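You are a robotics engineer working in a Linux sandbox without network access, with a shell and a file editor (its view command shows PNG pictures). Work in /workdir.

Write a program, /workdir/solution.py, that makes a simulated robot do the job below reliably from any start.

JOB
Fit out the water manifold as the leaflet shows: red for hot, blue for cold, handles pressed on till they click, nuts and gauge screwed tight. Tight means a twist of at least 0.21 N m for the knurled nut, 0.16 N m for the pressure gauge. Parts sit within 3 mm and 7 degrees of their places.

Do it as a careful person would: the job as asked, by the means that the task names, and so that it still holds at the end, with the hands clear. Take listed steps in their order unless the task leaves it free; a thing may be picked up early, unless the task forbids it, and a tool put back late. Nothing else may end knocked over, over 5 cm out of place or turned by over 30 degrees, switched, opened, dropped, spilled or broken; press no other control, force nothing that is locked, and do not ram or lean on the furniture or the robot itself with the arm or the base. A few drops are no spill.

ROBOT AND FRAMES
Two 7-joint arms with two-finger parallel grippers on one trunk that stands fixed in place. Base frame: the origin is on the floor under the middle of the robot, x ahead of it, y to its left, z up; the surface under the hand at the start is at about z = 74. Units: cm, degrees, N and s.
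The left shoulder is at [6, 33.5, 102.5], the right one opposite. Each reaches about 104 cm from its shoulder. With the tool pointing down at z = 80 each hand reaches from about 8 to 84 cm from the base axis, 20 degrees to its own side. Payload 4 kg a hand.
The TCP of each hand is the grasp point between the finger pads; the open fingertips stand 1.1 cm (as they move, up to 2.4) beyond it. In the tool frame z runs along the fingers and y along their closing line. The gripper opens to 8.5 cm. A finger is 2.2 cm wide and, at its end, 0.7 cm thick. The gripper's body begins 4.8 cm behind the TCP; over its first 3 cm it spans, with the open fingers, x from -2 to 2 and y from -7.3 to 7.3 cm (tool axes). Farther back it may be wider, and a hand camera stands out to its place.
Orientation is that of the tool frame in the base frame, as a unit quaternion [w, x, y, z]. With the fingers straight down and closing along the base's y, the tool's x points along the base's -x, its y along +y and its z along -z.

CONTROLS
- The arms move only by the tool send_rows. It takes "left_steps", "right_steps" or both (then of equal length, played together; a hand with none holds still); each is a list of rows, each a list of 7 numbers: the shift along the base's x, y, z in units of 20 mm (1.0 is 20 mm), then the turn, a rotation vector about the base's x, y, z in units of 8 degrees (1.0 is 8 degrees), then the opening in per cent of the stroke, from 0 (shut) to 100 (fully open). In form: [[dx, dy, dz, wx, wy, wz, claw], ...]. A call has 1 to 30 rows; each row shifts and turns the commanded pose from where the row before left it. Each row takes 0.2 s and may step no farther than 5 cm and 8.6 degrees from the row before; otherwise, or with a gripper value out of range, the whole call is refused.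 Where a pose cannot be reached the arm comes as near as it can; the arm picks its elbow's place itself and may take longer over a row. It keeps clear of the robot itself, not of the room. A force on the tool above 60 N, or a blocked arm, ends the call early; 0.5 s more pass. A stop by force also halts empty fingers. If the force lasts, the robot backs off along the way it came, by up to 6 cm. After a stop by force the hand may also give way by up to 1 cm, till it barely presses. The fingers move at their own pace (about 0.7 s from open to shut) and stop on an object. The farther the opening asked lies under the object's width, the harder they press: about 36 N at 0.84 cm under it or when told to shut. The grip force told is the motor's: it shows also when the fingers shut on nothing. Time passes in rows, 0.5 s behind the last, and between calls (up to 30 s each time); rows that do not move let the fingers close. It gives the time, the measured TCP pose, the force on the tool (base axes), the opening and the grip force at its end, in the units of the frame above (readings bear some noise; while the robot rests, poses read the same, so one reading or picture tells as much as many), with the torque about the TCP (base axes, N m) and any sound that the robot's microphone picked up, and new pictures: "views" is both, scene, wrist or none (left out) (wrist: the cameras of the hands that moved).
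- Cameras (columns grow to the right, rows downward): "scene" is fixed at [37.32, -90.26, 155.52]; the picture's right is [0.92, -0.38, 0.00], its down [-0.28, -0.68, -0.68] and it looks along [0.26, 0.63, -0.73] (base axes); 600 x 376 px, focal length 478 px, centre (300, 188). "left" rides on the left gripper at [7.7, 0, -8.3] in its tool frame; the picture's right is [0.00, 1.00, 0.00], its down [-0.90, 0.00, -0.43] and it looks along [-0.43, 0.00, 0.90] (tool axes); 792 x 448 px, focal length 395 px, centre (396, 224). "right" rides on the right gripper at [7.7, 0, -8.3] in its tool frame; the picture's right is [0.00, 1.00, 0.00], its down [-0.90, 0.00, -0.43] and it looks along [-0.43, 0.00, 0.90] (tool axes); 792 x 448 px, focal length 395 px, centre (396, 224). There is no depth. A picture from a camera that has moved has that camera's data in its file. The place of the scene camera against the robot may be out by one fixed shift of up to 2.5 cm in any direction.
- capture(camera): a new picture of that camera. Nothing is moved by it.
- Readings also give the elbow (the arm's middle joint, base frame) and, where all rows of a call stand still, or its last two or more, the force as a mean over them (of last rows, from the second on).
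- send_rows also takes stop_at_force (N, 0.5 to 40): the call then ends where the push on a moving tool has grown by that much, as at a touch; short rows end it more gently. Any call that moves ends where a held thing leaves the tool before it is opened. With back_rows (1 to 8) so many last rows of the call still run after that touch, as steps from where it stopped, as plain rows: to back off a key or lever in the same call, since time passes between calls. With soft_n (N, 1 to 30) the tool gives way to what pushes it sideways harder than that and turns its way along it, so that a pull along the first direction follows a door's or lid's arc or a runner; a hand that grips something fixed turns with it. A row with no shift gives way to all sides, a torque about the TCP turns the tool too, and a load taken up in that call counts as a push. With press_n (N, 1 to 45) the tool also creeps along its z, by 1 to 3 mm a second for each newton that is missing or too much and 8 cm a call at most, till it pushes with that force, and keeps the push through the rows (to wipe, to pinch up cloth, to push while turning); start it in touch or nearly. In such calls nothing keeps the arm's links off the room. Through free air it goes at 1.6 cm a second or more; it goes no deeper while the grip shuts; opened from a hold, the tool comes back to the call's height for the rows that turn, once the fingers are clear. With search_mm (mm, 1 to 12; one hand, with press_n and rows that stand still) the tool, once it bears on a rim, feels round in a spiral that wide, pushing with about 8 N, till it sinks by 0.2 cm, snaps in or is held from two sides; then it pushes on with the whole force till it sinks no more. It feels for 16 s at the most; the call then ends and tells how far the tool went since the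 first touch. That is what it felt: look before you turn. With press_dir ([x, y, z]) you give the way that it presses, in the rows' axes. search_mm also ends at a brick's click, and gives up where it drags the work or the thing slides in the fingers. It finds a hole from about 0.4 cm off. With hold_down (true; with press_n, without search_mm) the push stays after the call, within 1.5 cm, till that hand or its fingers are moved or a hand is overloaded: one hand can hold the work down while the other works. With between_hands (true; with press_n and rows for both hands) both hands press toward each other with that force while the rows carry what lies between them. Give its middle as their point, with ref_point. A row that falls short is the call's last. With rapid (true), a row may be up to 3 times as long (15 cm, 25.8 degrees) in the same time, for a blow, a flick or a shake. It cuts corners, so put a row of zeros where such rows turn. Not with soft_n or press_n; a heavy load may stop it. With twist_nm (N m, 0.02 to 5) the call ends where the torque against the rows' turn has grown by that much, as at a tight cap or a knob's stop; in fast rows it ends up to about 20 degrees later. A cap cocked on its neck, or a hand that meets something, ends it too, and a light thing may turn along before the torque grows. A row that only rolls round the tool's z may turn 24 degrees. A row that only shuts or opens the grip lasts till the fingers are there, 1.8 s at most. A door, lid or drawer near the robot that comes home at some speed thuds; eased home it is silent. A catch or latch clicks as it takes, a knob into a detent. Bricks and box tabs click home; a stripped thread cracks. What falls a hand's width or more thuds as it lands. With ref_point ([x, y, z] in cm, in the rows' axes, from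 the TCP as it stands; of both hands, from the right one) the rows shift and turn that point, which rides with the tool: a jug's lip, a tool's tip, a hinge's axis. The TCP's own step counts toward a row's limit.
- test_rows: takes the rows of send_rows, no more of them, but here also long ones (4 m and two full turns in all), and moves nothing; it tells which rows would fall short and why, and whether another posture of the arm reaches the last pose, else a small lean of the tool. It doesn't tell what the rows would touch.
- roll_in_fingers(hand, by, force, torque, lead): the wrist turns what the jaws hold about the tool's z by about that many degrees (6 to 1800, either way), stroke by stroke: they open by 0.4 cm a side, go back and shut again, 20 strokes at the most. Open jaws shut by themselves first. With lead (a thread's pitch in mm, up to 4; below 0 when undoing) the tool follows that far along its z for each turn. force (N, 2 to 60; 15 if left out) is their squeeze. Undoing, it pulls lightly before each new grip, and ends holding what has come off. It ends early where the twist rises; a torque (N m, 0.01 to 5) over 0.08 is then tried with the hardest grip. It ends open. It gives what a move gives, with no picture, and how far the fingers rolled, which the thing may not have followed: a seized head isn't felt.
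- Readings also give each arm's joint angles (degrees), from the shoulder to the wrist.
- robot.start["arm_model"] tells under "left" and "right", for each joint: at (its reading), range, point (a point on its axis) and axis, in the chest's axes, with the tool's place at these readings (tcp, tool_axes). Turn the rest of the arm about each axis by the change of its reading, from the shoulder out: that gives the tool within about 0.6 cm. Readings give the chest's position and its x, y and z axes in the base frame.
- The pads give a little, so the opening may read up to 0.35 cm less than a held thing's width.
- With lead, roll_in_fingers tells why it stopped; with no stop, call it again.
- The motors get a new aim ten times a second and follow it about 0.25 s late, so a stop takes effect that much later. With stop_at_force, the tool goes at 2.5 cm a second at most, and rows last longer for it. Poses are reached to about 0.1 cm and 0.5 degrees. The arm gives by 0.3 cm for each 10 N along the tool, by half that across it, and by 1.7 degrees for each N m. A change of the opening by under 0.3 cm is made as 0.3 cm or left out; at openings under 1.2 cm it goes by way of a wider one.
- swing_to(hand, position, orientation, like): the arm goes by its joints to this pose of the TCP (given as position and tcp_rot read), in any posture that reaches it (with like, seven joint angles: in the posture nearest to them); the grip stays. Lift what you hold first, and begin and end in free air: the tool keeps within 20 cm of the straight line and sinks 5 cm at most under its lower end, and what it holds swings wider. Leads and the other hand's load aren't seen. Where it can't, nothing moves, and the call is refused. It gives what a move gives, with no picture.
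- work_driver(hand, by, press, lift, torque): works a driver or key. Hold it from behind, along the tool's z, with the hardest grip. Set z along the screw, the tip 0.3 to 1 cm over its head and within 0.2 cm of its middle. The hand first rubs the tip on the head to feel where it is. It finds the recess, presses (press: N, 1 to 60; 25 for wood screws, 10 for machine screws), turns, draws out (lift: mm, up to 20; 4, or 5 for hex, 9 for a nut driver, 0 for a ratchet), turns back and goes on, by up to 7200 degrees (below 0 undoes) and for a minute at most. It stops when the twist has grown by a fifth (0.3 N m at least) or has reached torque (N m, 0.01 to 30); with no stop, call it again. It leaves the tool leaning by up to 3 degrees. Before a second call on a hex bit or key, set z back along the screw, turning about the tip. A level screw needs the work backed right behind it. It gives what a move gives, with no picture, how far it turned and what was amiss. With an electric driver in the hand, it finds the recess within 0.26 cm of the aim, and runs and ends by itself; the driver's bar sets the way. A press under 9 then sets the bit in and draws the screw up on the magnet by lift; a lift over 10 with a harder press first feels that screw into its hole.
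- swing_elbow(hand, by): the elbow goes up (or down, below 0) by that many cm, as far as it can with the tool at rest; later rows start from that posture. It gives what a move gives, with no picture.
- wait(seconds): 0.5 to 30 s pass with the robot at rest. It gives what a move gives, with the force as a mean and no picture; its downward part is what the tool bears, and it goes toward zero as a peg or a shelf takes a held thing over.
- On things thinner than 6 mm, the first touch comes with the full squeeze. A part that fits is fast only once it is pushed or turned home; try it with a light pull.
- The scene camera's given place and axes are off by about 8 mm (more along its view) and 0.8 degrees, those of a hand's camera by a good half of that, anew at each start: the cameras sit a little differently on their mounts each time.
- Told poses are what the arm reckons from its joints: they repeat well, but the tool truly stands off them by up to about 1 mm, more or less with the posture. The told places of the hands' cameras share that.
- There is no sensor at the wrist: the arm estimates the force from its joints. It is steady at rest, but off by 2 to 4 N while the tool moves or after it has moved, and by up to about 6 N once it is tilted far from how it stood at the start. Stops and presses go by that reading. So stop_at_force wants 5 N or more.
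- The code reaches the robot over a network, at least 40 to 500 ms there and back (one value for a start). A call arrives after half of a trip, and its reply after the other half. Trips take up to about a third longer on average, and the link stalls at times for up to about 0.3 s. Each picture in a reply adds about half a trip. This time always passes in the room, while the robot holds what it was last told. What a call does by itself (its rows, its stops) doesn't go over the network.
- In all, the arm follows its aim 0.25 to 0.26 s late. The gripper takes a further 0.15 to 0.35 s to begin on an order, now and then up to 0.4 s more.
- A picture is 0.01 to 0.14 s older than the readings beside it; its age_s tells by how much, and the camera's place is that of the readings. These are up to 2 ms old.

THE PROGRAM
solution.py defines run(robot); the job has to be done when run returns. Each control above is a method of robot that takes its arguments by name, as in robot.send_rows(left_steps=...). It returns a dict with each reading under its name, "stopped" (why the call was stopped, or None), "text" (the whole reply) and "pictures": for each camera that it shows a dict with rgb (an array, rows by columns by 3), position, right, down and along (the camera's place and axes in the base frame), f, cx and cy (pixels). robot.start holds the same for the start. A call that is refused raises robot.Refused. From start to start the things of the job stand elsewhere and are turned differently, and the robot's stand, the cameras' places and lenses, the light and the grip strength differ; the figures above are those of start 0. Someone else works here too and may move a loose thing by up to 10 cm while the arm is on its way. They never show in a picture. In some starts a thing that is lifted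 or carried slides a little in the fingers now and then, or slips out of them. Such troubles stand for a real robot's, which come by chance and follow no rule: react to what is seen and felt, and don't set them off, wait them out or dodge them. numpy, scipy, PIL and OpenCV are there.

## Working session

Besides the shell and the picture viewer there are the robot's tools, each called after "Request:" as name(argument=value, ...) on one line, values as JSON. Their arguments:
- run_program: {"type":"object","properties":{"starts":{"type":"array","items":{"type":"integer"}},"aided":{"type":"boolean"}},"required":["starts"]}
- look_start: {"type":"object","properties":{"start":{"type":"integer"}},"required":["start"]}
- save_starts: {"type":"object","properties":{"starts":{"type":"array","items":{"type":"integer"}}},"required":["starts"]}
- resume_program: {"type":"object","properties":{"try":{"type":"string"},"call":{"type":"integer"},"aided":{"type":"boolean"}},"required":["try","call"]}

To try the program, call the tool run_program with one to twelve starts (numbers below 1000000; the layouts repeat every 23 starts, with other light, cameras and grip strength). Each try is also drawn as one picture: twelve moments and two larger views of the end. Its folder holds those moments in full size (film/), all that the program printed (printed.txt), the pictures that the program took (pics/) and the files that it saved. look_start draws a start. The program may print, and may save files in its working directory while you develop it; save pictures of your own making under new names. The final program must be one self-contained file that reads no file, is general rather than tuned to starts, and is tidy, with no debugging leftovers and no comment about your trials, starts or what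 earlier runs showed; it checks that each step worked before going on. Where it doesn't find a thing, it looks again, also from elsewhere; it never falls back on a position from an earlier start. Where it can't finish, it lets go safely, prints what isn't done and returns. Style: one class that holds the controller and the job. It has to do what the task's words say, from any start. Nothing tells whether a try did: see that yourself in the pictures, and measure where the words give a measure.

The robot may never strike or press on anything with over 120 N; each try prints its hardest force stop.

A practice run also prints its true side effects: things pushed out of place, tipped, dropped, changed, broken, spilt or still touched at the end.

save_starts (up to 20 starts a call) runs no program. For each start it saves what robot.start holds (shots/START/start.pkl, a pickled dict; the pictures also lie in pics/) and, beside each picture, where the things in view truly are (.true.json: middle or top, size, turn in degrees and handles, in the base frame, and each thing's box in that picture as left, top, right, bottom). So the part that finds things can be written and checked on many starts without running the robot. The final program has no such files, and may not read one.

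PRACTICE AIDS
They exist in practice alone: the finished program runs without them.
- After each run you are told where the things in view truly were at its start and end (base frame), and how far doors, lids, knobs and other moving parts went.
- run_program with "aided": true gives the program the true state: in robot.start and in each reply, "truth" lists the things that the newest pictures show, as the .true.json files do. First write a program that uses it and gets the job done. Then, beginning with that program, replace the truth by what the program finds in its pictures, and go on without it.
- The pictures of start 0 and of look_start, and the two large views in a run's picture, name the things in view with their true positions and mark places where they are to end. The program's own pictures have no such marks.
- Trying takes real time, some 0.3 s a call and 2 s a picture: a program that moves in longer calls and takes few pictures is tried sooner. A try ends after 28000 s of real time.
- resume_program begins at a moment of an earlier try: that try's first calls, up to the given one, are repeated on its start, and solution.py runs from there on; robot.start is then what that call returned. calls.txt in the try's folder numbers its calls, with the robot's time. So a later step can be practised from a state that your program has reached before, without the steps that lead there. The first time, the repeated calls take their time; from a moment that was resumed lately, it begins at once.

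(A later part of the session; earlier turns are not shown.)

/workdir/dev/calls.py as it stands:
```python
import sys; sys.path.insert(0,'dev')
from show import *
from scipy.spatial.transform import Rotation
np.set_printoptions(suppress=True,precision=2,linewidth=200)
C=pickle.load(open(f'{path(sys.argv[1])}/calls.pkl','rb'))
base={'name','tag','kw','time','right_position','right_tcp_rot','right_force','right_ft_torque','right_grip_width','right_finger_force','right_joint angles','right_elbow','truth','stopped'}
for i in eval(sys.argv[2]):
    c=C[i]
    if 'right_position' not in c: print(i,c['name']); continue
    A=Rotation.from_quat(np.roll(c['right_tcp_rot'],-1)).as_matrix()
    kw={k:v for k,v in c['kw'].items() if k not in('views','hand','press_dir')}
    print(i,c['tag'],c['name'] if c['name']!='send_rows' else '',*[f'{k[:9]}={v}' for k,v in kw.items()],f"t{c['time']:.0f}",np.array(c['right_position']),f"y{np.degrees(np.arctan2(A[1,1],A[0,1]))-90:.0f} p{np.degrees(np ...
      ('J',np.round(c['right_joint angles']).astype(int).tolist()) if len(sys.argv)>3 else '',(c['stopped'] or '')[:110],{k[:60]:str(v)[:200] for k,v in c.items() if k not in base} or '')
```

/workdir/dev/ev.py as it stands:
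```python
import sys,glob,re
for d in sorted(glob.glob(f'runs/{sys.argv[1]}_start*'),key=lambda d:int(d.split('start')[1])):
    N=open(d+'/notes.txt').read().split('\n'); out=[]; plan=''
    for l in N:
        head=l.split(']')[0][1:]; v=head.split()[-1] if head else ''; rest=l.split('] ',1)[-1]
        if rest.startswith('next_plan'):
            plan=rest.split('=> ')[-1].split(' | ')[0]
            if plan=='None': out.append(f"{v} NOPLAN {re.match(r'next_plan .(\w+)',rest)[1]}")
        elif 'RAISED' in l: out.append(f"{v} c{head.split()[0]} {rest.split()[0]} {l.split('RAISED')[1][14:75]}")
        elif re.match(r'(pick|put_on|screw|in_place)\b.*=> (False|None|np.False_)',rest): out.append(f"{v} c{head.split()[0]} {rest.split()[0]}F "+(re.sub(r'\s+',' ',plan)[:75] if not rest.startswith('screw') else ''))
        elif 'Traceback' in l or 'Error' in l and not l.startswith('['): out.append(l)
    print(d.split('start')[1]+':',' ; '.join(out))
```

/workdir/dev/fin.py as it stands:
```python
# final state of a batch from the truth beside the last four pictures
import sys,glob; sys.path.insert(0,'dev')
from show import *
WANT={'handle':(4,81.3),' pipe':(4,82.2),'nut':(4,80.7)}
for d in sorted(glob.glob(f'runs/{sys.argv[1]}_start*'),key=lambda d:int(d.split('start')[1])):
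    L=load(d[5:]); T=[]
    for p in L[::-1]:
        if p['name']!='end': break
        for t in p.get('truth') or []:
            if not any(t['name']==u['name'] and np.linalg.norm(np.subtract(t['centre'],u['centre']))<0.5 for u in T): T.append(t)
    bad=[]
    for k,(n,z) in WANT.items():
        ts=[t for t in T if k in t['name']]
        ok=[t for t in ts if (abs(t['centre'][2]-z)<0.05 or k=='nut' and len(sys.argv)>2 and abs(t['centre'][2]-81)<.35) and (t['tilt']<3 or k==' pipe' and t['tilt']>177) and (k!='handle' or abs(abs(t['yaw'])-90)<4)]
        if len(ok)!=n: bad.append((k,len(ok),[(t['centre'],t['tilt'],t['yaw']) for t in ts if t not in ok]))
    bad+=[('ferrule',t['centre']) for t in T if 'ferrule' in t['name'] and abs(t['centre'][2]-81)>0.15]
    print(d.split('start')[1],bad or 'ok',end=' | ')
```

Request:
run_program(starts=[311,313,314,315,316,318,319,321,303,307,320,312], aided=true)

```text
start 311: the program ran to its end; ended at 1434 s after 588 calls; force stops 0; side effects: none; picture: runs/026_start311/film.png
truly, at the start (base frame, cm): red pipe middle [50.5, 3.7, 78.1], turned -90.0 degrees; ferrule middle [51.5, -17.2, 74.5], turned -178.0 degrees; red pipe middle [60.5, 3.7, 78.1], turned -90.0 degrees; ferrule middle [60.8, -42.8, 74.5], turned -149.0 degrees; blue pipe middle [65.5, 3.7, 78.1], turned -90.0 degrees; ferrule middle [75.8, -31.7, 74.5], turned 81.0 degrees; blue pipe middle [55.5, 3.7, 78.1], turned -90.0 degrees; ferrule middle [46.2, -26.6, 74.5], turned -97.0 degrees; knurled nut middle [44.9, -4.7, 75.2], turned 12.0 degrees; red valve handle middle [41.7, -44.3, 74.8], turned -103.0 degrees; knurled nut middle [56.8, 10.8, 75.2], turned 104.0 degrees; red valve handle middle [35.8, -46.9, 74.8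], turned -2.0 degrees; knurled nut middle [40.4, -20.3, 75.2], turned 88.0 degrees; blue valve handle middle [52.3, -26.6, 74.8], turned 143.0 degrees; knurled nut middle [63.4, 10.9, 75.2], turned -68.0 degrees; blue valve handle middle [70.5, -50.0, 74.8], turned -92.0 degrees
truly, at the end (base frame, cm): red pipe middle [57.5, -12.7, 82.2], turned -136.0 degrees; ferrule middle [57.6, -34.3, 81.0], turned -178.0 degrees; red pipe middle [57.5, -19.3, 82.2], turned -91.0 degrees; ferrule middle [57.5, -12.7, 81.0], turned -149.0 degrees; blue pipe middle [57.5, -34.3, 82.2], turned -91.0 degrees; blue pipe middle [57.5, -27.7, 82.2], turned -90.0 degrees; ferrule middle [57.6, -19.3, 81.0], turned -127.0 degrees; knurled nut middle [57.5, -12.7, 80.7], turned 40.0 degrees; red valve handle middle [63.3, -19.3, 81.3], turned 90.0 degrees; knurled nut middle [57.5, -19.3, 80.7], turned 41.0 degrees; red valve handle middle [63.3, -12.7, 81.3], turned -90.0 degrees; knurled nut middle [57.5, -27.7, 80.7], turned 71.0 degrees; blue valve handle middle [63.3, -34.3, 81.3], turned -90.0 degrees; knurled nut middle [57.5, -34.3, 80.7], turned -86.0 degrees; blue valve handle middle [63.3, -27.7, 81.3], turned -90.0 degrees; pressure gauge middle [68.0, -23.5, 81.7], turned 109.0 degrees

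start 313: the program ran to its end; ended at 1605 s after 634 calls; force stops 0; side effects: none; picture: runs/026_start313/film.png
truly, at the start (base frame, cm): red pipe middle [50.5, 3.7, 78.1], turned -90.0 degrees; ferrule middle [58.6, -41.0, 74.5], turned -17.0 degrees; red pipe middle [60.5, 3.7, 78.1], turned -90.0 degrees; ferrule middle [54.3, -54.8, 74.5], turned -40.0 degrees; blue pipe middle [65.5, 3.7, 78.1], turned -90.0 degrees; ferrule middle [50.6, -50.2, 74.5], turned -150.0 degrees; blue pipe middle [55.5, 3.7, 78.1], turned -90.0 degrees; ferrule middle [47.4, -21.3, 74.5], turned 44.0 degrees; knurled nut middle [50.8, -28.9, 75.2], turned 7.0 degrees; red valve handle middle [72.9, -47.6, 74.8], turned 150.0 degrees; knurled nut middle [53.8, -3.0, 75.2], turned -22.0 degrees; red valve handle middle [52.2, -44.6, 74.8], turned -146.0 degrees; knurled nut middle [46.1, -2.6, 75.2], turned 69.0 degrees; blue valve handle middle [37.5, -46.2, 74.8], turned -27.0 degrees; knurled nut middle [43.9, 5.0, 75.2], turned -152.0 degrees; blue valve handle middle [88.0, -48.7, 74.8], turned -121.0 degrees
truly, at the end (base frame, cm): red pipe middle [57.5, -12.7, 82.2], turned -136.0 degrees; ferrule middle [57.6, -34.3, 81.0], turned 74.0 degrees; red pipe middle [57.6, -19.3, 82.2], turned -88.0 degrees; blue pipe middle [57.6, -34.3, 82.2], turned -91.0 degrees; blue pipe middle [57.5, -27.7, 82.2], turned -88.0 degrees; ferrule middle [57.6, -27.7, 81.0], turned 74.0 degrees; knurled nut middle [57.5, -34.3, 80.7], turned -38.0 degrees; red valve handle middle [63.3, -19.3, 81.3], turned -90.0 degrees; knurled nut middle [57.5, -12.7, 80.7], turned 7.0 degrees; red valve handle middle [63.3, -12.7, 81.3], turned -90.0 degrees;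 knurled nut middle [57.5, -19.3, 80.7], turned 59.0 degrees; blue valve handle middle [63.3, -27.7, 81.3], turned -90.0 degrees; knurled nut middle [57.5, -27.7, 80.7], turned 163.0 degrees; blue valve handle middle [63.3, -34.3, 81.3], turned 90.0 degrees; pressure gauge middle [68.0, -23.5, 81.7], turned -125.0 degrees; leg socket middle [50.5, 65.8, 75.8], turned -90.0 degrees

start 314: the program ran to its end; ended at 1575 s after 601 calls; force stops 0; side effects: none; picture: runs/026_start314/film.png
truly, at the start (base frame, cm): red pipe middle [50.5, 8.7, 78.1], turned -90.0 degrees; ferrule middle [76.7, -43.7, 74.5], turned -132.0 degrees; red pipe middle [60.5, 8.7, 78.1], turned -90.0 degrees; ferrule middle [49.3, -22.3, 74.5], turned -115.0 degrees; blue pipe middle [65.5, 8.7, 78.1], turned -90.0 degrees; ferrule middle [41.2, -33.1, 74.5], turned -105.0 degrees; blue pipe middle [55.5, 8.7, 78.1], turned -90.0 degrees; ferrule middle [58.6, -41.6, 74.5], turned -35.0 degrees; knurled nut middle [80.3, 10.7, 75.2], turned -170.0 degrees; red valve handle middle [43.9, -40.5, 74.8], turned -109.0 degrees; knurled nut middle [75.4, 1.6, 75.2], turned -93.0 degrees; red valve handle middle [75.4, -28.5, 74.8], turned 93.0 degrees; knurled nut middle [53.6, 1.8, 75.2], turned -96.0 degrees; blue valve handle middle [47.0, -48.8, 74.8], turned 96.0 degrees; knurled nut middle [64.5, 14.0, 75.2], turned 172.0 degrees; blue valve handle middle [64.1, -46.1, 74.8], turned 84.0 degrees
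truly, at the end (base frame, cm): red pipe middle [57.5, -14.3, 82.2], turned -90.0 degrees; blue pipe middle [57.5, -29.3, 82.2], turned -119.0 degrees; blue pipe middle [57.5, -22.7, 82.2], turned -91.0 degrees; knurled nut middle [57.5, -29.3, 80.7], turned -157.0 degrees; knurled nut middle [57.5, -22.7, 80.7], turned -142.0 degrees; blue valve handle middle [63.3, -22.7, 81.3], turned -90.0 degrees; knurled nut middle [57.5, -14.3, 80.7], turned 125.0 degrees; blue valve handle middle [63.3, -29.3, 81.3], turned -90.0 degrees; pressure gauge middle [68.0, -18.5, 81.7], turned -81.0 degrees; leg socket middle [50.5, 70.8, 75.8], turned -90.0 degrees; locking pin middle [49.5, 33.4, 76.7], turned -90.0 degrees; locking pin middle [49.5, 28.8, 76.7], turned -90.0 degrees; leg socket middle [50.5, 79.6, 75.8], turned -90.0 degrees; cabinet floor middle [61.9, 51.0, 74.9], turned -90.0 degrees

start 315: the program ran to its end; ended at 1475 s after 620 calls; force stops 0; side effects: none; picture: runs/026_start315/film.png
truly, at the start (base frame, cm): red pipe middle [50.5, 3.7, 78.1], turned -90.0 degrees; ferrule middle [76.3, -35.7, 74.5], turned 67.0 degrees; red pipe middle [60.5, 3.7, 78.1], turned -90.0 degrees; ferrule middle [41.3, -21.7, 74.5], turned -18.0 degrees; blue pipe middle [65.5, 3.7, 78.1], turned -90.0 degrees; ferrule middle [40.6, -31.7, 74.5], turned -162.0 degrees; blue pipe middle [55.5, 3.7, 78.1], turned -90.0 degrees; ferrule middle [36.6, -36.3, 74.5], turned -131.0 degrees; knurled nut middle [75.1, -15.7, 75.2], turned -3.0 degrees; red valve handle middle [54.1, -40.3, 74.8], turned -159.0 degrees; knurled nut middle [48.6, -24.5, 75.2], turned -134.0 degrees; red valve handle middle [75.7, -44.1, 74.8], turned -100.0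 degrees; knurled nut middle [85.8, 5.7, 75.2], turned -50.0 degrees; blue valve handle middle [48.2, -31.2, 74.8], turned 160.0 degrees; knurled nut middle [33.1, -3.3, 75.2], turned 51.0 degrees; blue valve handle middle [60.8, -49.3, 74.8], turned 13.0 degrees
truly, at the end (base frame, cm): red pipe middle [57.5, -12.7, 82.2], turned -136.0 degrees; red pipe middle [57.6, -19.3, 82.2], turned -89.0 degrees; ferrule middle [57.6, -19.3, 81.0], turned -18.0 degrees; blue pipe middle [57.5, -34.3, 82.2], turned -90.0 degrees; ferrule middle [57.6, -12.7, 81.0], turned -163.0 degrees; blue pipe middle [57.5, -27.7, 82.2], turned -92.0 degrees; knurled nut middle [57.5, -27.7, 80.7], turned -72.0 degrees; red valve handle middle [63.3, -19.3, 81.3], turned -90.0 degrees; knurled nut middle [57.5, -19.3, 80.7], turned -167.0 degrees; red valve handle middle [63.3, -12.7, 81.3], turned -90.0 degrees; knurled nut middle [57.5, -34.3, 80.7], turned -28.0 degrees; blue valve handle middle [63.3, -34.3, 81.3], turned -90.0 degrees; knurled nut middle [57.5, -12.7, 80.7], turned 81.0 degrees; blue valve handle middle [63.3, -27.7, 81.3], turned -90.0 degrees; pressure gauge middle [68.0, -23.5, 81.7], turned -27.0 degrees; leg socket middle [59.3, 65.8, 75.8], turned -90.0 degrees

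start 316: the program ran to its end; ended at 1408 s after 603 calls; force stops 0; side effects: none; picture: runs/026_start316/film.png
truly, at the start (base frame, cm): red pipe middle [55.5, 8.7, 78.1], turned -90.0 degrees; ferrule middle [52.5, -27.4, 74.5], turned -6.0 degrees; red pipe middle [65.5, 8.7, 78.1], turned -90.0 degrees; ferrule middle [75.3, -38.3, 74.5], turned -101.0 degrees; blue pipe middle [70.5, 8.7, 78.1], turned -90.0 degrees; ferrule middle [60.7, -48.2, 74.5], turned -133.0 degrees; blue pipe middle [60.5, 8.7, 78.1], turned -90.0 degrees; ferrule middle [52.5, -42.4, 74.5], turned 40.0 degrees; knurled nut middle [49.2, -7.9, 75.2], turned -101.0 degrees; red valve handle middle [73.5, -47.1, 74.8], turned 119.0 degrees; knurled nut middle [39.8, -8.6, 75.2], turned -96.0 degrees; red valve handle middle [79.1, -19.4, 74.8], turned 112.0 degrees; knurled nut middle [68.3, 0.9, 75.2], turned 148.0 degrees; blue valve handle middle [49.0, -33.3, 74.8], turned 76.0 degrees; knurled nut middle [63.0, 14.5, 75.2], turned -147.0 degrees; blue valve handle middle [81.3, -45.5, 74.8], turned 176.0 degrees
truly, at the end (base frame, cm): red pipe middle [62.5, -7.7, 82.2], turned -134.0 degrees; ferrule middle [62.5, -29.3, 81.0], turned -12.0 degrees; red pipe middle [62.5, -14.3, 82.2], turned -120.0 degrees; ferrule middle [62.6, -22.7, 81.0], turned -177.0 degrees; blue pipe middle [62.5, -29.3, 82.2], turned -120.0 degrees; blue pipe middle [62.5, -22.7, 82.2], turned -89.0 degrees; knurled nut middle [62.5, -7.7, 80.7], turned -73.0 degrees; red valve handle middle [68.3, -7.7, 81.3], turned -90.0 degrees; red valve handle middle [68.3, -14.3, 81.3], turned -90.0 degrees; knurled nut middle [62.5, -22.7, 80.7], turned 115.0 degrees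; blue valve handle middle [68.3, -22.7, 81.3], turned -90.0 degrees; knurled nut middle [62.5, -29.3, 80.7], turned 179.0 degrees; blue valve handle middle [68.3, -29.3, 81.3], turned 90.0 degrees; pressure gauge middle [73.0, -18.5, 81.7], turned 152.0 degrees; leg socket middle [55.5, 70.8, 75.8], turned -90.0 degrees; locking pin middle [54.5, 33.4, 76.7], turned -90.0 degrees

start 318: the program ran to its end; ended at 1612 s after 628 calls; force stops 0; side effects: none; picture: runs/026_start318/film.png
truly, at the start (base frame, cm): red pipe middle [55.5, 3.7, 78.1], turned -90.0 degrees; ferrule middle [39.7, -37.3, 74.5], turned 155.0 degrees; red pipe middle [65.5, 3.7, 78.1], turned -90.0 degrees; ferrule middle [70.7, -53.4, 74.5], turned 63.0 degrees; blue pipe middle [70.5, 3.7, 78.1], turned -90.0 degrees; ferrule middle [51.1, -41.1, 74.5], turned 85.0 degrees; blue pipe middle [60.5, 3.7, 78.1], turned -90.0 degrees; ferrule middle [50.3, -33.7, 74.5], turned 136.0 degrees; knurled nut middle [44.1, -20.6, 75.2], turned 124.0 degrees; red valve handle middle [59.7, -46.4, 74.8], turned -166.0 degrees; knurled nut middle [84.9, 10.4, 75.2], turned -125.0 degrees; red valve handle middle [74.1, -44.0, 74.8], turned 46.0 degrees; knurled nut middle [48.4, -28.3, 75.2], turned 102.0 degrees; blue valve handle middle [52.0, -20.0, 74.8], turned 115.0 degrees; knurled nut middle [81.4, -31.5, 75.2], turned 153.0 degrees; blue valve handle middle [81.0, -40.1, 74.8], turned -29.0 degrees
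truly, at the end (base frame, cm): red pipe middle [62.5, -12.7, 82.2], turned -132.0 degrees; red pipe middle [62.6, -19.3, 82.2], turned -89.0 degrees; blue pipe middle [62.5, -34.3, 82.2], turned -103.0 degrees; ferrule middle [62.6, -19.3, 81.0], turned 88.0 degrees; blue pipe middle [62.6, -27.7, 82.2], turned -91.0 degrees; ferrule middle [62.5, -12.6, 81.0], turned 135.0 degrees; knurled nut middle [62.5, -19.3, 80.7], turned 179.0 degrees; red valve handle middle [68.3, -12.7, 81.3], turned 90.0 degrees; knurled nut middle [62.5, -34.3, 80.7], turned 145.0 degrees; red valve handle middle [68.3, -19.3, 81.3], turned -90.0 degrees; knurled nut middle [62.5, -12.7, 80.7], turned 131.0 degrees; blue valve handle middle [68.3, -27.7, 81.3], turned -90.0 degrees; knurled nut middle [62.5, -27.7, 80.7], turned 105.0 degrees; blue valve handle middle [68.3, -34.3, 81.3], turned 90.0 degrees; pressure gauge middle [73.0, -23.5, 81.7], turned 13.0 degrees; leg socket middle [55.5, 65.8, 75.8], turned -90.0 degrees

start 319: the program ran to its end; ended at 1578 s after 649 calls; force stops 0; side effects: none; picture: runs/026_start319/film.png
truly, at the start (base frame, cm): red pipe middle [50.5, 3.7, 78.1], turned -90.0 degrees; ferrule middle [65.2, -56.2, 74.5], turned 9.0 degrees; red pipe middle [60.5, 3.7, 78.1], turned -90.0 degrees; ferrule middle [42.6, -33.3, 74.5], turned 104.0 degrees; blue pipe middle [65.5, 3.7, 78.1], turned -90.0 degrees; ferrule middle [80.7, -49.2, 74.5], turned -98.0 degrees; blue pipe middle [55.5, 3.7, 78.1], turned -90.0 degrees; ferrule middle [45.9, -49.7, 74.5], turned 91.0 degrees; knurled nut middle [38.8, 3.2, 75.2], turned -66.0 degrees; red valve handle middle [51.5, -17.2, 74.8], turned -151.0 degrees; knurled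 nut middle [49.0, -32.5, 75.2], turned -81.0 degrees; red valve handle middle [73.3, -41.3, 74.8], turned -149.0 degrees; knurled nut middle [67.5, 10.0, 75.2], turned -107.0 degrees; blue valve handle middle [57.4, -48.8, 74.8], turned -177.0 degrees; knurled nut middle [76.5, -24.2, 75.2], turned -98.0 degrees; blue valve handle middle [46.6, -39.4, 74.8], turned 157.0 degrees
truly, at the end (base frame, cm): red pipe middle [57.5, -12.7, 82.2], turned -135.0 degrees; red pipe middle [57.5, -19.3, 82.2], turned -90.0 degrees; blue pipe middle [57.5, -34.3, 82.2], turned -89.0 degrees; blue pipe middle [57.5, -27.7, 82.2], turned -90.0 degrees; knurled nut middle [57.5, -12.7, 80.7], turned -66.0 degrees; red valve handle middle [63.3, -19.3, 81.3], turned 90.0 degrees; knurled nut middle [57.5, -19.3, 80.7], turned -115.0 degrees; red valve handle middle [63.3, -12.7, 81.3], turned 90.0 degrees; knurled nut middle [57.5, -34.3, 80.7], turned -139.0 degrees; blue valve handle middle [63.3, -27.7, 81.3], turned -90.0 degrees; knurled nut middle [57.5, -27.7, 80.7], turned -158.0 degrees; blue valve handle middle [63.3, -34.3, 81.3], turned -90.0 degrees; pressure gauge middle [68.0, -23.5, 81.7], turned -83.0 degrees; locking pin middle [49.5, 28.4, 76.7], turned -90.0 degrees

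start 321: the program ran to its end; ended at 1687 s after 677 calls; force stops 0; side effects: none; picture: runs/026_start321/film.png
truly, at the start (base frame, cm): red pipe middle [50.5, 8.7, 78.1], turned -90.0 degrees; ferrule middle [75.6, -16.0, 74.5], turned -74.0 degrees; red pipe middle [60.5, 8.7, 78.1], turned -90.0 degrees; ferrule middle [76.5, -22.7, 74.5], turned -38.0 degrees; blue pipe middle [65.5, 8.7, 78.1], turned -90.0 degrees; ferrule middle [51.9, -41.0, 74.5], turned 107.0 degrees; blue pipe middle [55.5, 8.7, 78.1], turned -90.0 degrees; ferrule middle [45.4, -23.8, 74.5], turned -170.0 degrees; knurled nut middle [42.5, -9.7, 75.2], turned 144.0 degrees; red valve handle middle [88.2, -43.7, 74.8], turned 101.0 degrees; knurled nut middle [78.7, 13.2, 75.2], turned 78.0 degrees; red valve handle middle [61.8, -43.7, 74.8], turned -104.0 degrees; knurled nut middle [33.1, -3.4, 75.2], turned -68.0 degrees; blue valve handle middle [47.0, -32.5, 74.8], turned -164.0 degrees; knurled nut middle [39.5, -18.7, 75.2], turned -89.0 degrees; blue valve handle middle [57.9, -49.8, 74.8], turned 22.0 degrees
truly, at the end (base frame, cm): blue pipe middle [57.5, -29.3, 82.2], turned -120.0 degrees; blue pipe middle [57.5, -22.7, 82.2], turned -89.0 degrees; knurled nut middle [57.5, -7.7, 80.7], turned 173.0 degrees; knurled nut middle [57.5, -29.3, 80.7], turned 91.0 degrees; knurled nut middle [57.5, -14.3, 80.7], turned -84.0 degrees; blue valve handle middle [63.3, -29.3, 81.3], turned -90.0 degrees; knurled nut middle [57.5, -22.7, 80.7], turned -98.0 degrees; pressure gauge middle [68.0, -18.5, 81.7], turned -4.0 degrees; leg socket middle [50.5, 70.8, 75.8], turned -90.0 degrees; locking pin middle [49.5, 33.4, 76.7], turned -90.0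 degrees; locking pin middle [49.5, 28.8, 76.7], turned -90.0 degrees; leg socket middle [50.5, 79.6, 75.8], turned -90.0 degrees; cabinet floor middle [61.9, 51.0, 74.9], turned -90.0 degrees

start 303: the program ran to its end; ended at 1491 s after 609 calls; force stops 0; side effects: none; picture: runs/026_start303/film.png
truly, at the start (base frame, cm): red pipe middle [50.5, 3.7, 78.1], turned -90.0 degrees; ferrule middle [54.2, -42.8, 74.5], turned 14.0 degrees; red pipe middle [60.5, 3.7, 78.1], turned -90.0 degrees; ferrule middle [66.5, -48.7, 74.5], turned -165.0 degrees; blue pipe middle [65.5, 3.7, 78.1], turned -90.0 degrees; ferrule middle [47.1, -22.2, 74.5], turned 3.0 degrees; blue pipe middle [55.5, 3.7, 78.1], turned -90.0 degrees; ferrule middle [48.1, -36.6, 74.5], turned -66.0 degrees; knurled nut middle [42.4, -16.7, 75.2], turned -22.0 degrees; red valve handle middle [60.8, -42.7, 74.8], turned 102.0 degrees; knurled nut middle [74.8, -3.8, 75.2], turned -38.0 degrees; red valve handle middle [74.3, -40.7, 74.8], turned -63.0 degrees; knurled nut middle [61.7, 10.1, 75.2], turned 172.0 degrees; blue valve handle middle [79.2, -52.1, 74.8], turned 90.0 degrees; knurled nut middle [46.9, -27.1, 75.2], turned 159.0 degrees; blue valve handle middle [40.2, -40.5, 74.8], turned -135.0 degrees
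truly, at the end (base frame, cm): red pipe middle [57.5, -12.7, 82.2], turned -135.0 degrees; ferrule middle [57.6, -12.7, 81.0], turned 17.0 degrees; red pipe middle [57.5, -19.3, 82.2], turned -90.0 degrees; blue pipe middle [57.5, -34.3, 82.2], turned -90.0 degrees; ferrule middle [57.5, -34.3, 81.0], turned -43.0 degrees; blue pipe middle [57.6, -27.7, 82.2], turned -90.0 degrees; ferrule middle [57.6, -27.7, 81.0], turned -52.0 degrees; knurled nut middle [57.5, -19.3, 80.7], turned -24.0 degrees; red valve handle middle [63.3, -19.3, 81.3], turned -90.0 degrees; knurled nut middle [57.5, -34.3, 80.7], turned -56.0 degrees; red valve handle middle [63.3, -12.7, 81.3], turned -90.0 degrees; knurled nut middle [57.5, -27.7, 80.7], turned 83.0 degrees; blue valve handle middle [63.3, -34.3, 81.3], turned -90.0 degrees; knurled nut middle [57.5, -12.7, 80.7], turned 155.0 degrees; blue valve handle middle [63.3, -27.7, 81.3], turned 90.0 degrees; pressure gauge middle [68.0, -23.5, 81.7], turned -108.0 degrees

start 307: the program ran to its end; ended at 1420 s after 629 calls; force stops 0; side effects: none; picture: runs/026_start307/film.png
truly, at the start (base frame, cm): red pipe middle [60.5, -1.3, 78.1], turned -90.0 degrees; ferrule middle [74.3, -52.4, 74.5], turned -3.0 degrees; red pipe middle [70.5, -1.3, 78.1], turned -90.0 degrees; ferrule middle [55.4, -48.7, 74.5], turned -49.0 degrees; blue pipe middle [75.5, -1.3, 78.1], turned -90.0 degrees; ferrule middle [81.8, -46.3, 74.5], turned 95.0 degrees; blue pipe middle [65.5, -1.3, 78.1], turned -90.0 degrees; ferrule middle [68.3, -60.9, 74.5], turned 134.0 degrees; knurled nut middle [58.3, -11.0, 75.2], turned -62.0 degrees; red valve handle middle [42.1, -51.1, 74.8], turned -73.0 degrees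; knurled nut middle [66.6, -8.4, 75.2], turned 70.0 degrees; red valve handle middle [65.8, -48.4, 74.8], turned -167.0 degrees; knurled nut middle [53.0, 1.8, 75.2], turned 35.0 degrees; blue valve handle middle [61.8, -41.9, 74.8], turned -127.0 degrees; knurled nut middle [57.0, -16.8, 75.2], turned 114.0 degrees; blue valve handle middle [56.0, -27.5, 74.8], turned 107.0 degrees
truly, at the end (base frame, cm): red pipe middle [67.5, -17.7, 82.2], turned -137.0 degrees; red pipe middle [67.6, -24.3, 82.2], turned -91.0 degrees; blue pipe middle [67.5, -39.3, 82.2], turned -105.0 degrees; blue pipe middle [67.5, -32.7, 82.2], turned -90.0 degrees; knurled nut middle [67.5, -24.3, 80.7], turned -70.0 degrees; red valve handle middle [73.3, -17.7, 81.3], turned 90.0 degrees; knurled nut middle [67.5, -17.7, 80.7], turned 96.0 degrees; red valve handle middle [73.3, -24.3, 81.3], turned 90.0 degrees; knurled nut middle [67.5, -32.7, 80.7], turned 17.0 degrees; blue valve handle middle [73.3, -39.3, 81.3], turned 90.0 degrees; knurled nut middle [67.5, -39.3, 80.7], turned 5.0 degrees; blue valve handle middle [73.3, -32.7, 81.3], turned -90.0 degrees; pressure gauge middle [78.0, -28.5, 81.7], turned 9.0 degrees; leg socket middle [60.5, 60.8, 75.8], turned -90.0 degrees

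start 320: the program ran to its end; ended at 1483 s after 619 calls; force stops 0; side effects: none; picture: runs/026_start320/film.png
truly, at the start (base frame, cm): red pipe middle [50.5, 13.7, 78.1], turned -90.0 degrees; ferrule middle [46.1, -21.9, 74.5], turned 102.0 degrees; red pipe middle [60.5, 13.7, 78.1], turned -90.0 degrees; ferrule middle [59.5, -34.7, 74.5], turned -147.0 degrees; blue pipe middle [65.5, 13.7, 78.1], turned -90.0 degrees; ferrule middle [50.5, -39.0, 74.5], turned 5.0 degrees; blue pipe middle [55.5, 13.7, 78.1], turned -90.0 degrees; ferrule middle [75.8, -26.6, 74.5], turned -110.0 degrees; knurled nut middle [46.7, -3.1, 75.2], turned 33.0 degrees; red valve handle middle [30.3, -25.5, 74.8], turned 122.0 degrees; knurled nut middle [46.7, 4.0, 75.2], turned -179.0 degrees; red valve handle middle [66.2, -39.2, 74.8], turned -39.0 degrees; knurled nut middle [75.3, -2.3, 75.2], turned -149.0 degrees; blue valve handle middle [39.5, -32.7, 74.8], turned 93.0 degrees; knurled nut middle [74.6, -11.1, 75.2], turned 58.0 degrees; blue valve handle middle [56.6, -40.8, 74.8], turned -78.0 degrees
truly, at the end (base frame, cm): red pipe middle [57.5, -2.7, 82.2], turned -152.0 degrees; ferrule middle [57.5, -17.7, 81.0], turned 88.0 degrees; red pipe middle [57.5, -9.3, 82.2], turned -105.0 degrees; ferrule middle [57.6, -2.7, 81.0], turned -147.0 degrees; blue pipe middle [57.5, -24.3, 82.2], turned -105.0 degrees; blue pipe middle [57.5, -17.7, 82.2], turned -90.0 degrees; ferrule middle [57.5, -24.2, 81.0], turned -157.0 degrees; knurled nut middle [57.5, -9.3, 80.7], turned 30.0 degrees; red valve handle middle [63.3, -2.7, 81.3], turned -90.0 degrees; knurled nut middle [57.5, -2.7, 80.7], turned -149.0 degrees; red valve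 handle middle [63.3, -9.3, 81.3], turned -90.0 degrees; knurled nut middle [57.5, -24.3, 80.7], turned -158.0 degrees; blue valve handle middle [63.3, -24.3, 81.3], turned -90.0 degrees; knurled nut middle [57.5, -17.7, 80.7], turned 13.0 degrees; blue valve handle middle [63.3, -17.7, 81.3], turned -90.0 degrees; pressure gauge middle [68.0, -13.5, 81.7], turned 8.0 degrees

start 312: the program ran to its end; ended at 1862 s after 712 calls; force stops 0; side effects: none; picture: runs/026_start312/film.png
truly, at the start (base frame, cm): red pipe middle [50.5, 8.7, 78.1], turned -90.0 degrees; ferrule middle [49.6, -13.8, 74.5], turned 163.0 degrees; red pipe middle [60.5, 8.7, 78.1], turned -90.0 degrees; ferrule middle [72.6, -36.6, 74.5], turned -156.0 degrees; blue pipe middle [65.5, 8.7, 78.1], turned -90.0 degrees; ferrule middle [81.8, -43.0, 74.5], turned -63.0 degrees; blue pipe middle [55.5, 8.7, 78.1], turned -90.0 degrees; ferrule middle [75.9, -28.1, 74.5], turned -7.0 degrees; knurled nut middle [43.8, 10.1, 75.2], turned 31.0 degrees; red valve handle middle [47.5, -37.0, 74.8], turned 79.0 degrees; knurled nut middle [48.3, -4.7, 75.2], turned 141.0 degrees; red valve handle middle [71.3, -42.3, 74.8], turned 59.0 degrees; knurled nut middle [75.0, -1.3, 75.2], turned -31.0 degrees; blue valve handle middle [47.6, -22.1, 74.8], turned 37.0 degrees; knurled nut middle [76.2, 7.0, 75.2], turned 177.0 degrees; blue valve handle middle [58.7, -37.0, 74.8], turned 176.0 degrees
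truly, at the end (base frame, cm): red pipe middle [57.5, -7.7, 82.2], turned -135.0 degrees; ferrule middle [57.5, -14.3, 81.0], turned -153.0 degrees; red pipe middle [57.5, -14.3, 82.2], turned -90.0 degrees; ferrule middle [57.6, -7.7, 81.0], turned -142.0 degrees; blue pipe middle [57.5, -29.3, 82.2], turned -120.0 degrees; ferrule middle [57.6, -22.7, 81.0], turned -139.0 degrees; blue pipe middle [57.5, -22.7, 82.2], turned -91.0 degrees; ferrule middle [64.7, -27.3, 76.3], turned -167.0 degrees; knurled nut middle [51.1, -2.7, 75.2], turned -11.0 degrees; red valve handle middle [63.3, -7.7, 81.3], turned -90.0 degrees; knurled nut middle [57.5, -7.7, 80.7], turned 108.0 degrees; red valve handle middle [63.3, -14.3, 81.3], turned -90.0 degrees; knurled nut middle [57.5, -14.3, 80.7], turned -33.0 degrees; blue valve handle middle [63.3, -22.7, 81.3], turned -90.0 degrees; knurled nut middle [57.5, -22.7, 80.7], turned -152.0 degrees; blue valve handle middle [63.3, -29.3, 81.3], turned -90.0 degrees
Not done: the brass ferrule at [ 57.5 -29.3  81. ]
Not done: the plain nut at [ 57.5 -29.3  81.2]
```

```bash
cd /workdir; python dev/fin.py 026; echo; python dev/ev.py 026 | cut -c1-420
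```

```text
303 ok | 307 ok | 311 ok | 312 [('nut', 3, [([51.1, -2.7, 75.2], 180, -11.0)]), ('ferrule', [64.7, -27.3, 76.3])] | 313 ok | 314 ok | 315 ok | 316 ok | 318 ok | 319 ok | 320 ok | 321 ok | 
303: 
307: v13 c24 set_down 'the part slipped out of the fingers') ; v55 c558 put_on 'the part slipped out of the fingers') ; v56 c562 in_placeF <fit nut[ 57.05 -16.87 75.2 ] l0 s0.88 hold[225. 0.] sk0 -> [ 67.5 -39.4 83
311: 
312: v28 c185 put_on 'the part slipped out of the fingers') ; v31 NOPLAN gauge ; v58 c354 put_on 'the part slipped out of the fingers') ; v59 c358 in_placeF <fit ferrule[ 75.95 -28.11 74.5 ] l0 s0.87 hold[225. -4.] sk0 -> [ 57.9 -22 ; v64 NOPLAN ferrule ; v82 NOPLAN ferrule ; v94 NOPLAN ferrule ; v95 c421 put_on 'the part slipped out of the fingers') ; v96 c425 in_placeF <fit nut[43.75 10.15 75.2 ] l0 s0.82 hold[180.
313: 
314: v13 c16 pickF <stand handle[ 43.94 -40.54 74.79] l103 s0.89 hold[71. 45.] sk0 -> [45.4 -7
315: 
316: v41 c316 pickF <fit ferrule[ 52.43 -27.49 74.5 ] l0 s0.87 hold[135. 0.] sk0 -> [ 62.5 -22.
318: v51 c543 put_on 'the part slipped out of the fingers') ; v52 c548 in_placeF <fit nut[84.92 10.37 75.2 ] l0 s0.90 hold[210. -39.] sk0 -> [ 61.9 -34.9 82
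319: 
320: 
321: v13 c16 pickF <stand handle[ 61.87 -43.75 74.79] l103 s0.95 hold[76. 45.] sk0 -> [ 72. -4 ; v25 c102 set_down ound no way there; nothing moved')
```

```bash
cd /workdir; python dev/calls.py 026_start321 "range(92,112)" J | sed 's/{"right joints allow.*//; s/{.right_mean.*//' | cut -c1-330; grep -n "\[10[0-9] \|\[9[0-9] \|\[8[0-9] " runs/026_start321/notes.txt | cut -c1-250
```

```text
92 pick  right_ste=3 t232 [ 64.46 -45.52  76.49] y-10 p45.3 w6.0 F [2. 0. 0.] ('J', [6, 53, 27, 120, -155, 41, -34])  
93 pick  right_ste=1 t234 [ 64.46 -45.51  76.5 ] y-10 p45.5 w4.4 F [ 2.  0. -0.] ('J', [6, 53, 27, 120, -155, 41, -34])  
94 set_down  right_ste=1 t235 [ 64.47 -45.49  77.67] y-10 p45.3 w4.4 F [ 2.  0. -2.] ('J', [6, 52, 27, 121, -154, 40, -34])  
95 set_down swing_elbow by=30 t237 [ 64.44 -45.49  77.67] y-10 p45.3 w4.4 F [ 3. -0. -1.] ('J', [-8, 49, 7, 120, -169, 35, -11])  {'right hand out of reach, approached as far as the arm can': 'row 1'}
96 set_down  right_ste=30 t244 [ 68.42 -45.46  78.77] y-251 p-3.7 w4.4 F [ 1. -0. -1.] ('J', [-32, 70, -60, 62, -119, -75, 88])  
97 set_down  right_ste=30 t250 [ 71.06 -45.5   78.27] y-168 p-38.1 w4.4 F [ 1. -1. -0.] ('J', [-52, 69, -60, 96, -81, -27, 136])  
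98 set_down  right_ste=17 t253 [ 71.56 -45.5   78.01] y-154 p-44.1 w4.4 F [ 2. -0. -0.] ('J', [-61, 85, -76, 91, -92, -32, 175])  {'right hand out of reach, approached as far as the arm can': 'row 7 (row 7: joint 7 at its end (1 is at the shoulder); short by 0.1 cm and 3.0 degrees)', "right joints allow a turn about the tool's z
99 set_down  right_ste=9 t254 [ 71.54 -45.46  85.8 ] y-154 p-44.1 w4.4 F [ 1.  0. -2.] ('J', [-61, 89, -96, 91, -87, -52, 175])  {'right hand out of reach, approached as far as the arm can': 'row 4 (row 4: joint 7 at its end (1 is at the shoulder); short by 2.0 cm and 0.0 degrees)', "right joints allow a turn about the tool's z 
100 set_down  right_ste=3 t256 [ 67.56 -44.65  91.78] y-154 p-31.1 w4.4 F [ 0.  0. -1.] ('J', [-57, 77, -99, 87, -100, -68, 175])  
101 set_down  right_ste=3 t257 [ 64.11 -43.95  97.01] y-154 p-21.5 w4.4 F [ 1. -1. -2.] ('J', [-54, 68, -99, 81, -109, -80, 175])  
102 recover  right_ste=3 t258 [ 64.12 -43.95 102.9 ] y-154 p-21.5 w4.4 F [ 1. -0. -1.] ('J', [-50, 69, -110, 74, -105, -93, 176])  
103 set_down swing_elbow by=30 t260 [ 64.12 -43.98 102.95] y-154 p-21.5 w4.4 F [ 1. -0. -1.] ('J', [-50, 69, -110, 74, -105, -93, 176])  {'right hand out of reach, approached as far as the arm can': 'row 1'}
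104 set_down  right_ste=8 t262 [ 73.54 -45.6   78.6 ] y-160 p-21.8 w4.4 F [1. 0. 0.] ('J', [-45, 89, -96, 72, -86, -74, 173])  
105 set_down  right_ste=2 stop_at_f=8 t263 [ 73.54 -45.6   78.01] y-160 p-21.1 w4.4 F [ 0. -0. -0.] ('J', [-45, 89, -95, 72, -86, -74, 173])  
106 set_down  right_ste=6 stop_at_f=6 t265 [ 73.58 -45.59  77.42] y-160 p-21.5 w4.4 F [0. 0. 2.] ('J', [-45, 90, -95, 72, -86, -73, 173])  
107 set_down  right_ste=1 t266 [ 73.57 -45.61  77.29] y-160 p-21.5 w5.59 F [1. 0. 0.] ('J', [-45, 90, -95, 72, -86, -73, 173])  
108 look_around  right_ste=2 t268 [ 73.62 -45.58  80.18] y-160 p-21.5 w5.59 F [ 1. -0. -2.] ('J', [-45, 88, -97, 71, -87, -75, 173])  
109 look_around  right_ste=8 t269 [ 73.52 -45.6   90.43] y-160 p-21.5 w5.59 F [ 1. -2. -1.] ('J', [-42, 82, -106, 66, -89, -86, 175])  {'right hand out of reach, approached as far as the arm can': 'row 5 (row 5: joint 7 at its end (1 is at the shoulder); short by 2.2 cm and 0.0 degrees)', "right joints allow a turn about the too
110 look_around  right_ste=3 t270 [ 69.19 -44.7   95.76] y-160 p-15.5 w5.59 F [ 1.  0. -1.] ('J', [-42, 75, -106, 65, -95, -95, 173])  
111 look_around swing_to position=[45.0, -40.0, 106.0] orientati=[0.0, 1.0, -6.123233995736766e-17, 0.0] like=[-9.0, 15.0, 0.0, 90.0, 0.0, 75.0, 0.0] t281 [ 44.97 -40.04 106.03] y-180 p-0.0 w5.59 F [ 0.  0. -1.] ('J', [-15, 12, -6, 90, 1, 78, 9])  
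22:[81 t199 v21] set_down  => None | tcp [ 65.8  -47.04  76.33] w 3.72
23:[87 t216 v24] look_around ([ 66.25 -46.13  74.8 ]) => (nut[ 80.33 -24.41  75.58] l90 s0.36,gauge[ 85.08 -53.09  76.3 ] l180 s0.17,none) | tcp [ 64.99 -41.64  93.55] w 8.48
24:[87 t216 v24] next_plan (handle[ 63.35 -14.33  81.3 ] l0) => <stand handle[ 65.86 -45.74  74.79] l103 s0.84 hold[-10.  45.] sk0 -> [ 72.5 -45.4  76.3][240. -58.]> | tcp [ 64.99 -41.64  93.55] w 8.48
25:[94 t234 v25] pick  => True | tcp [ 64.46 -45.51  76.5 ] w 4.4
26:[102 t257 v25] set_down (([ 72.53 -45.43  76.27],240.00,-58.00)) RAISED Refused('it found no way there; nothing moved')
27:[108 t266 v25] set_down  => None | tcp [ 73.57 -45.61  77.29] w 5.59
28:[108 t266 v25] put_back () => None | tcp [ 73.57 -45.61  77.29] w 5.59
29:[108 t266 v25] recover (it found no way there; nothing moved) => None | tcp [ 73.57 -45.61  77.29] w 5.59
```

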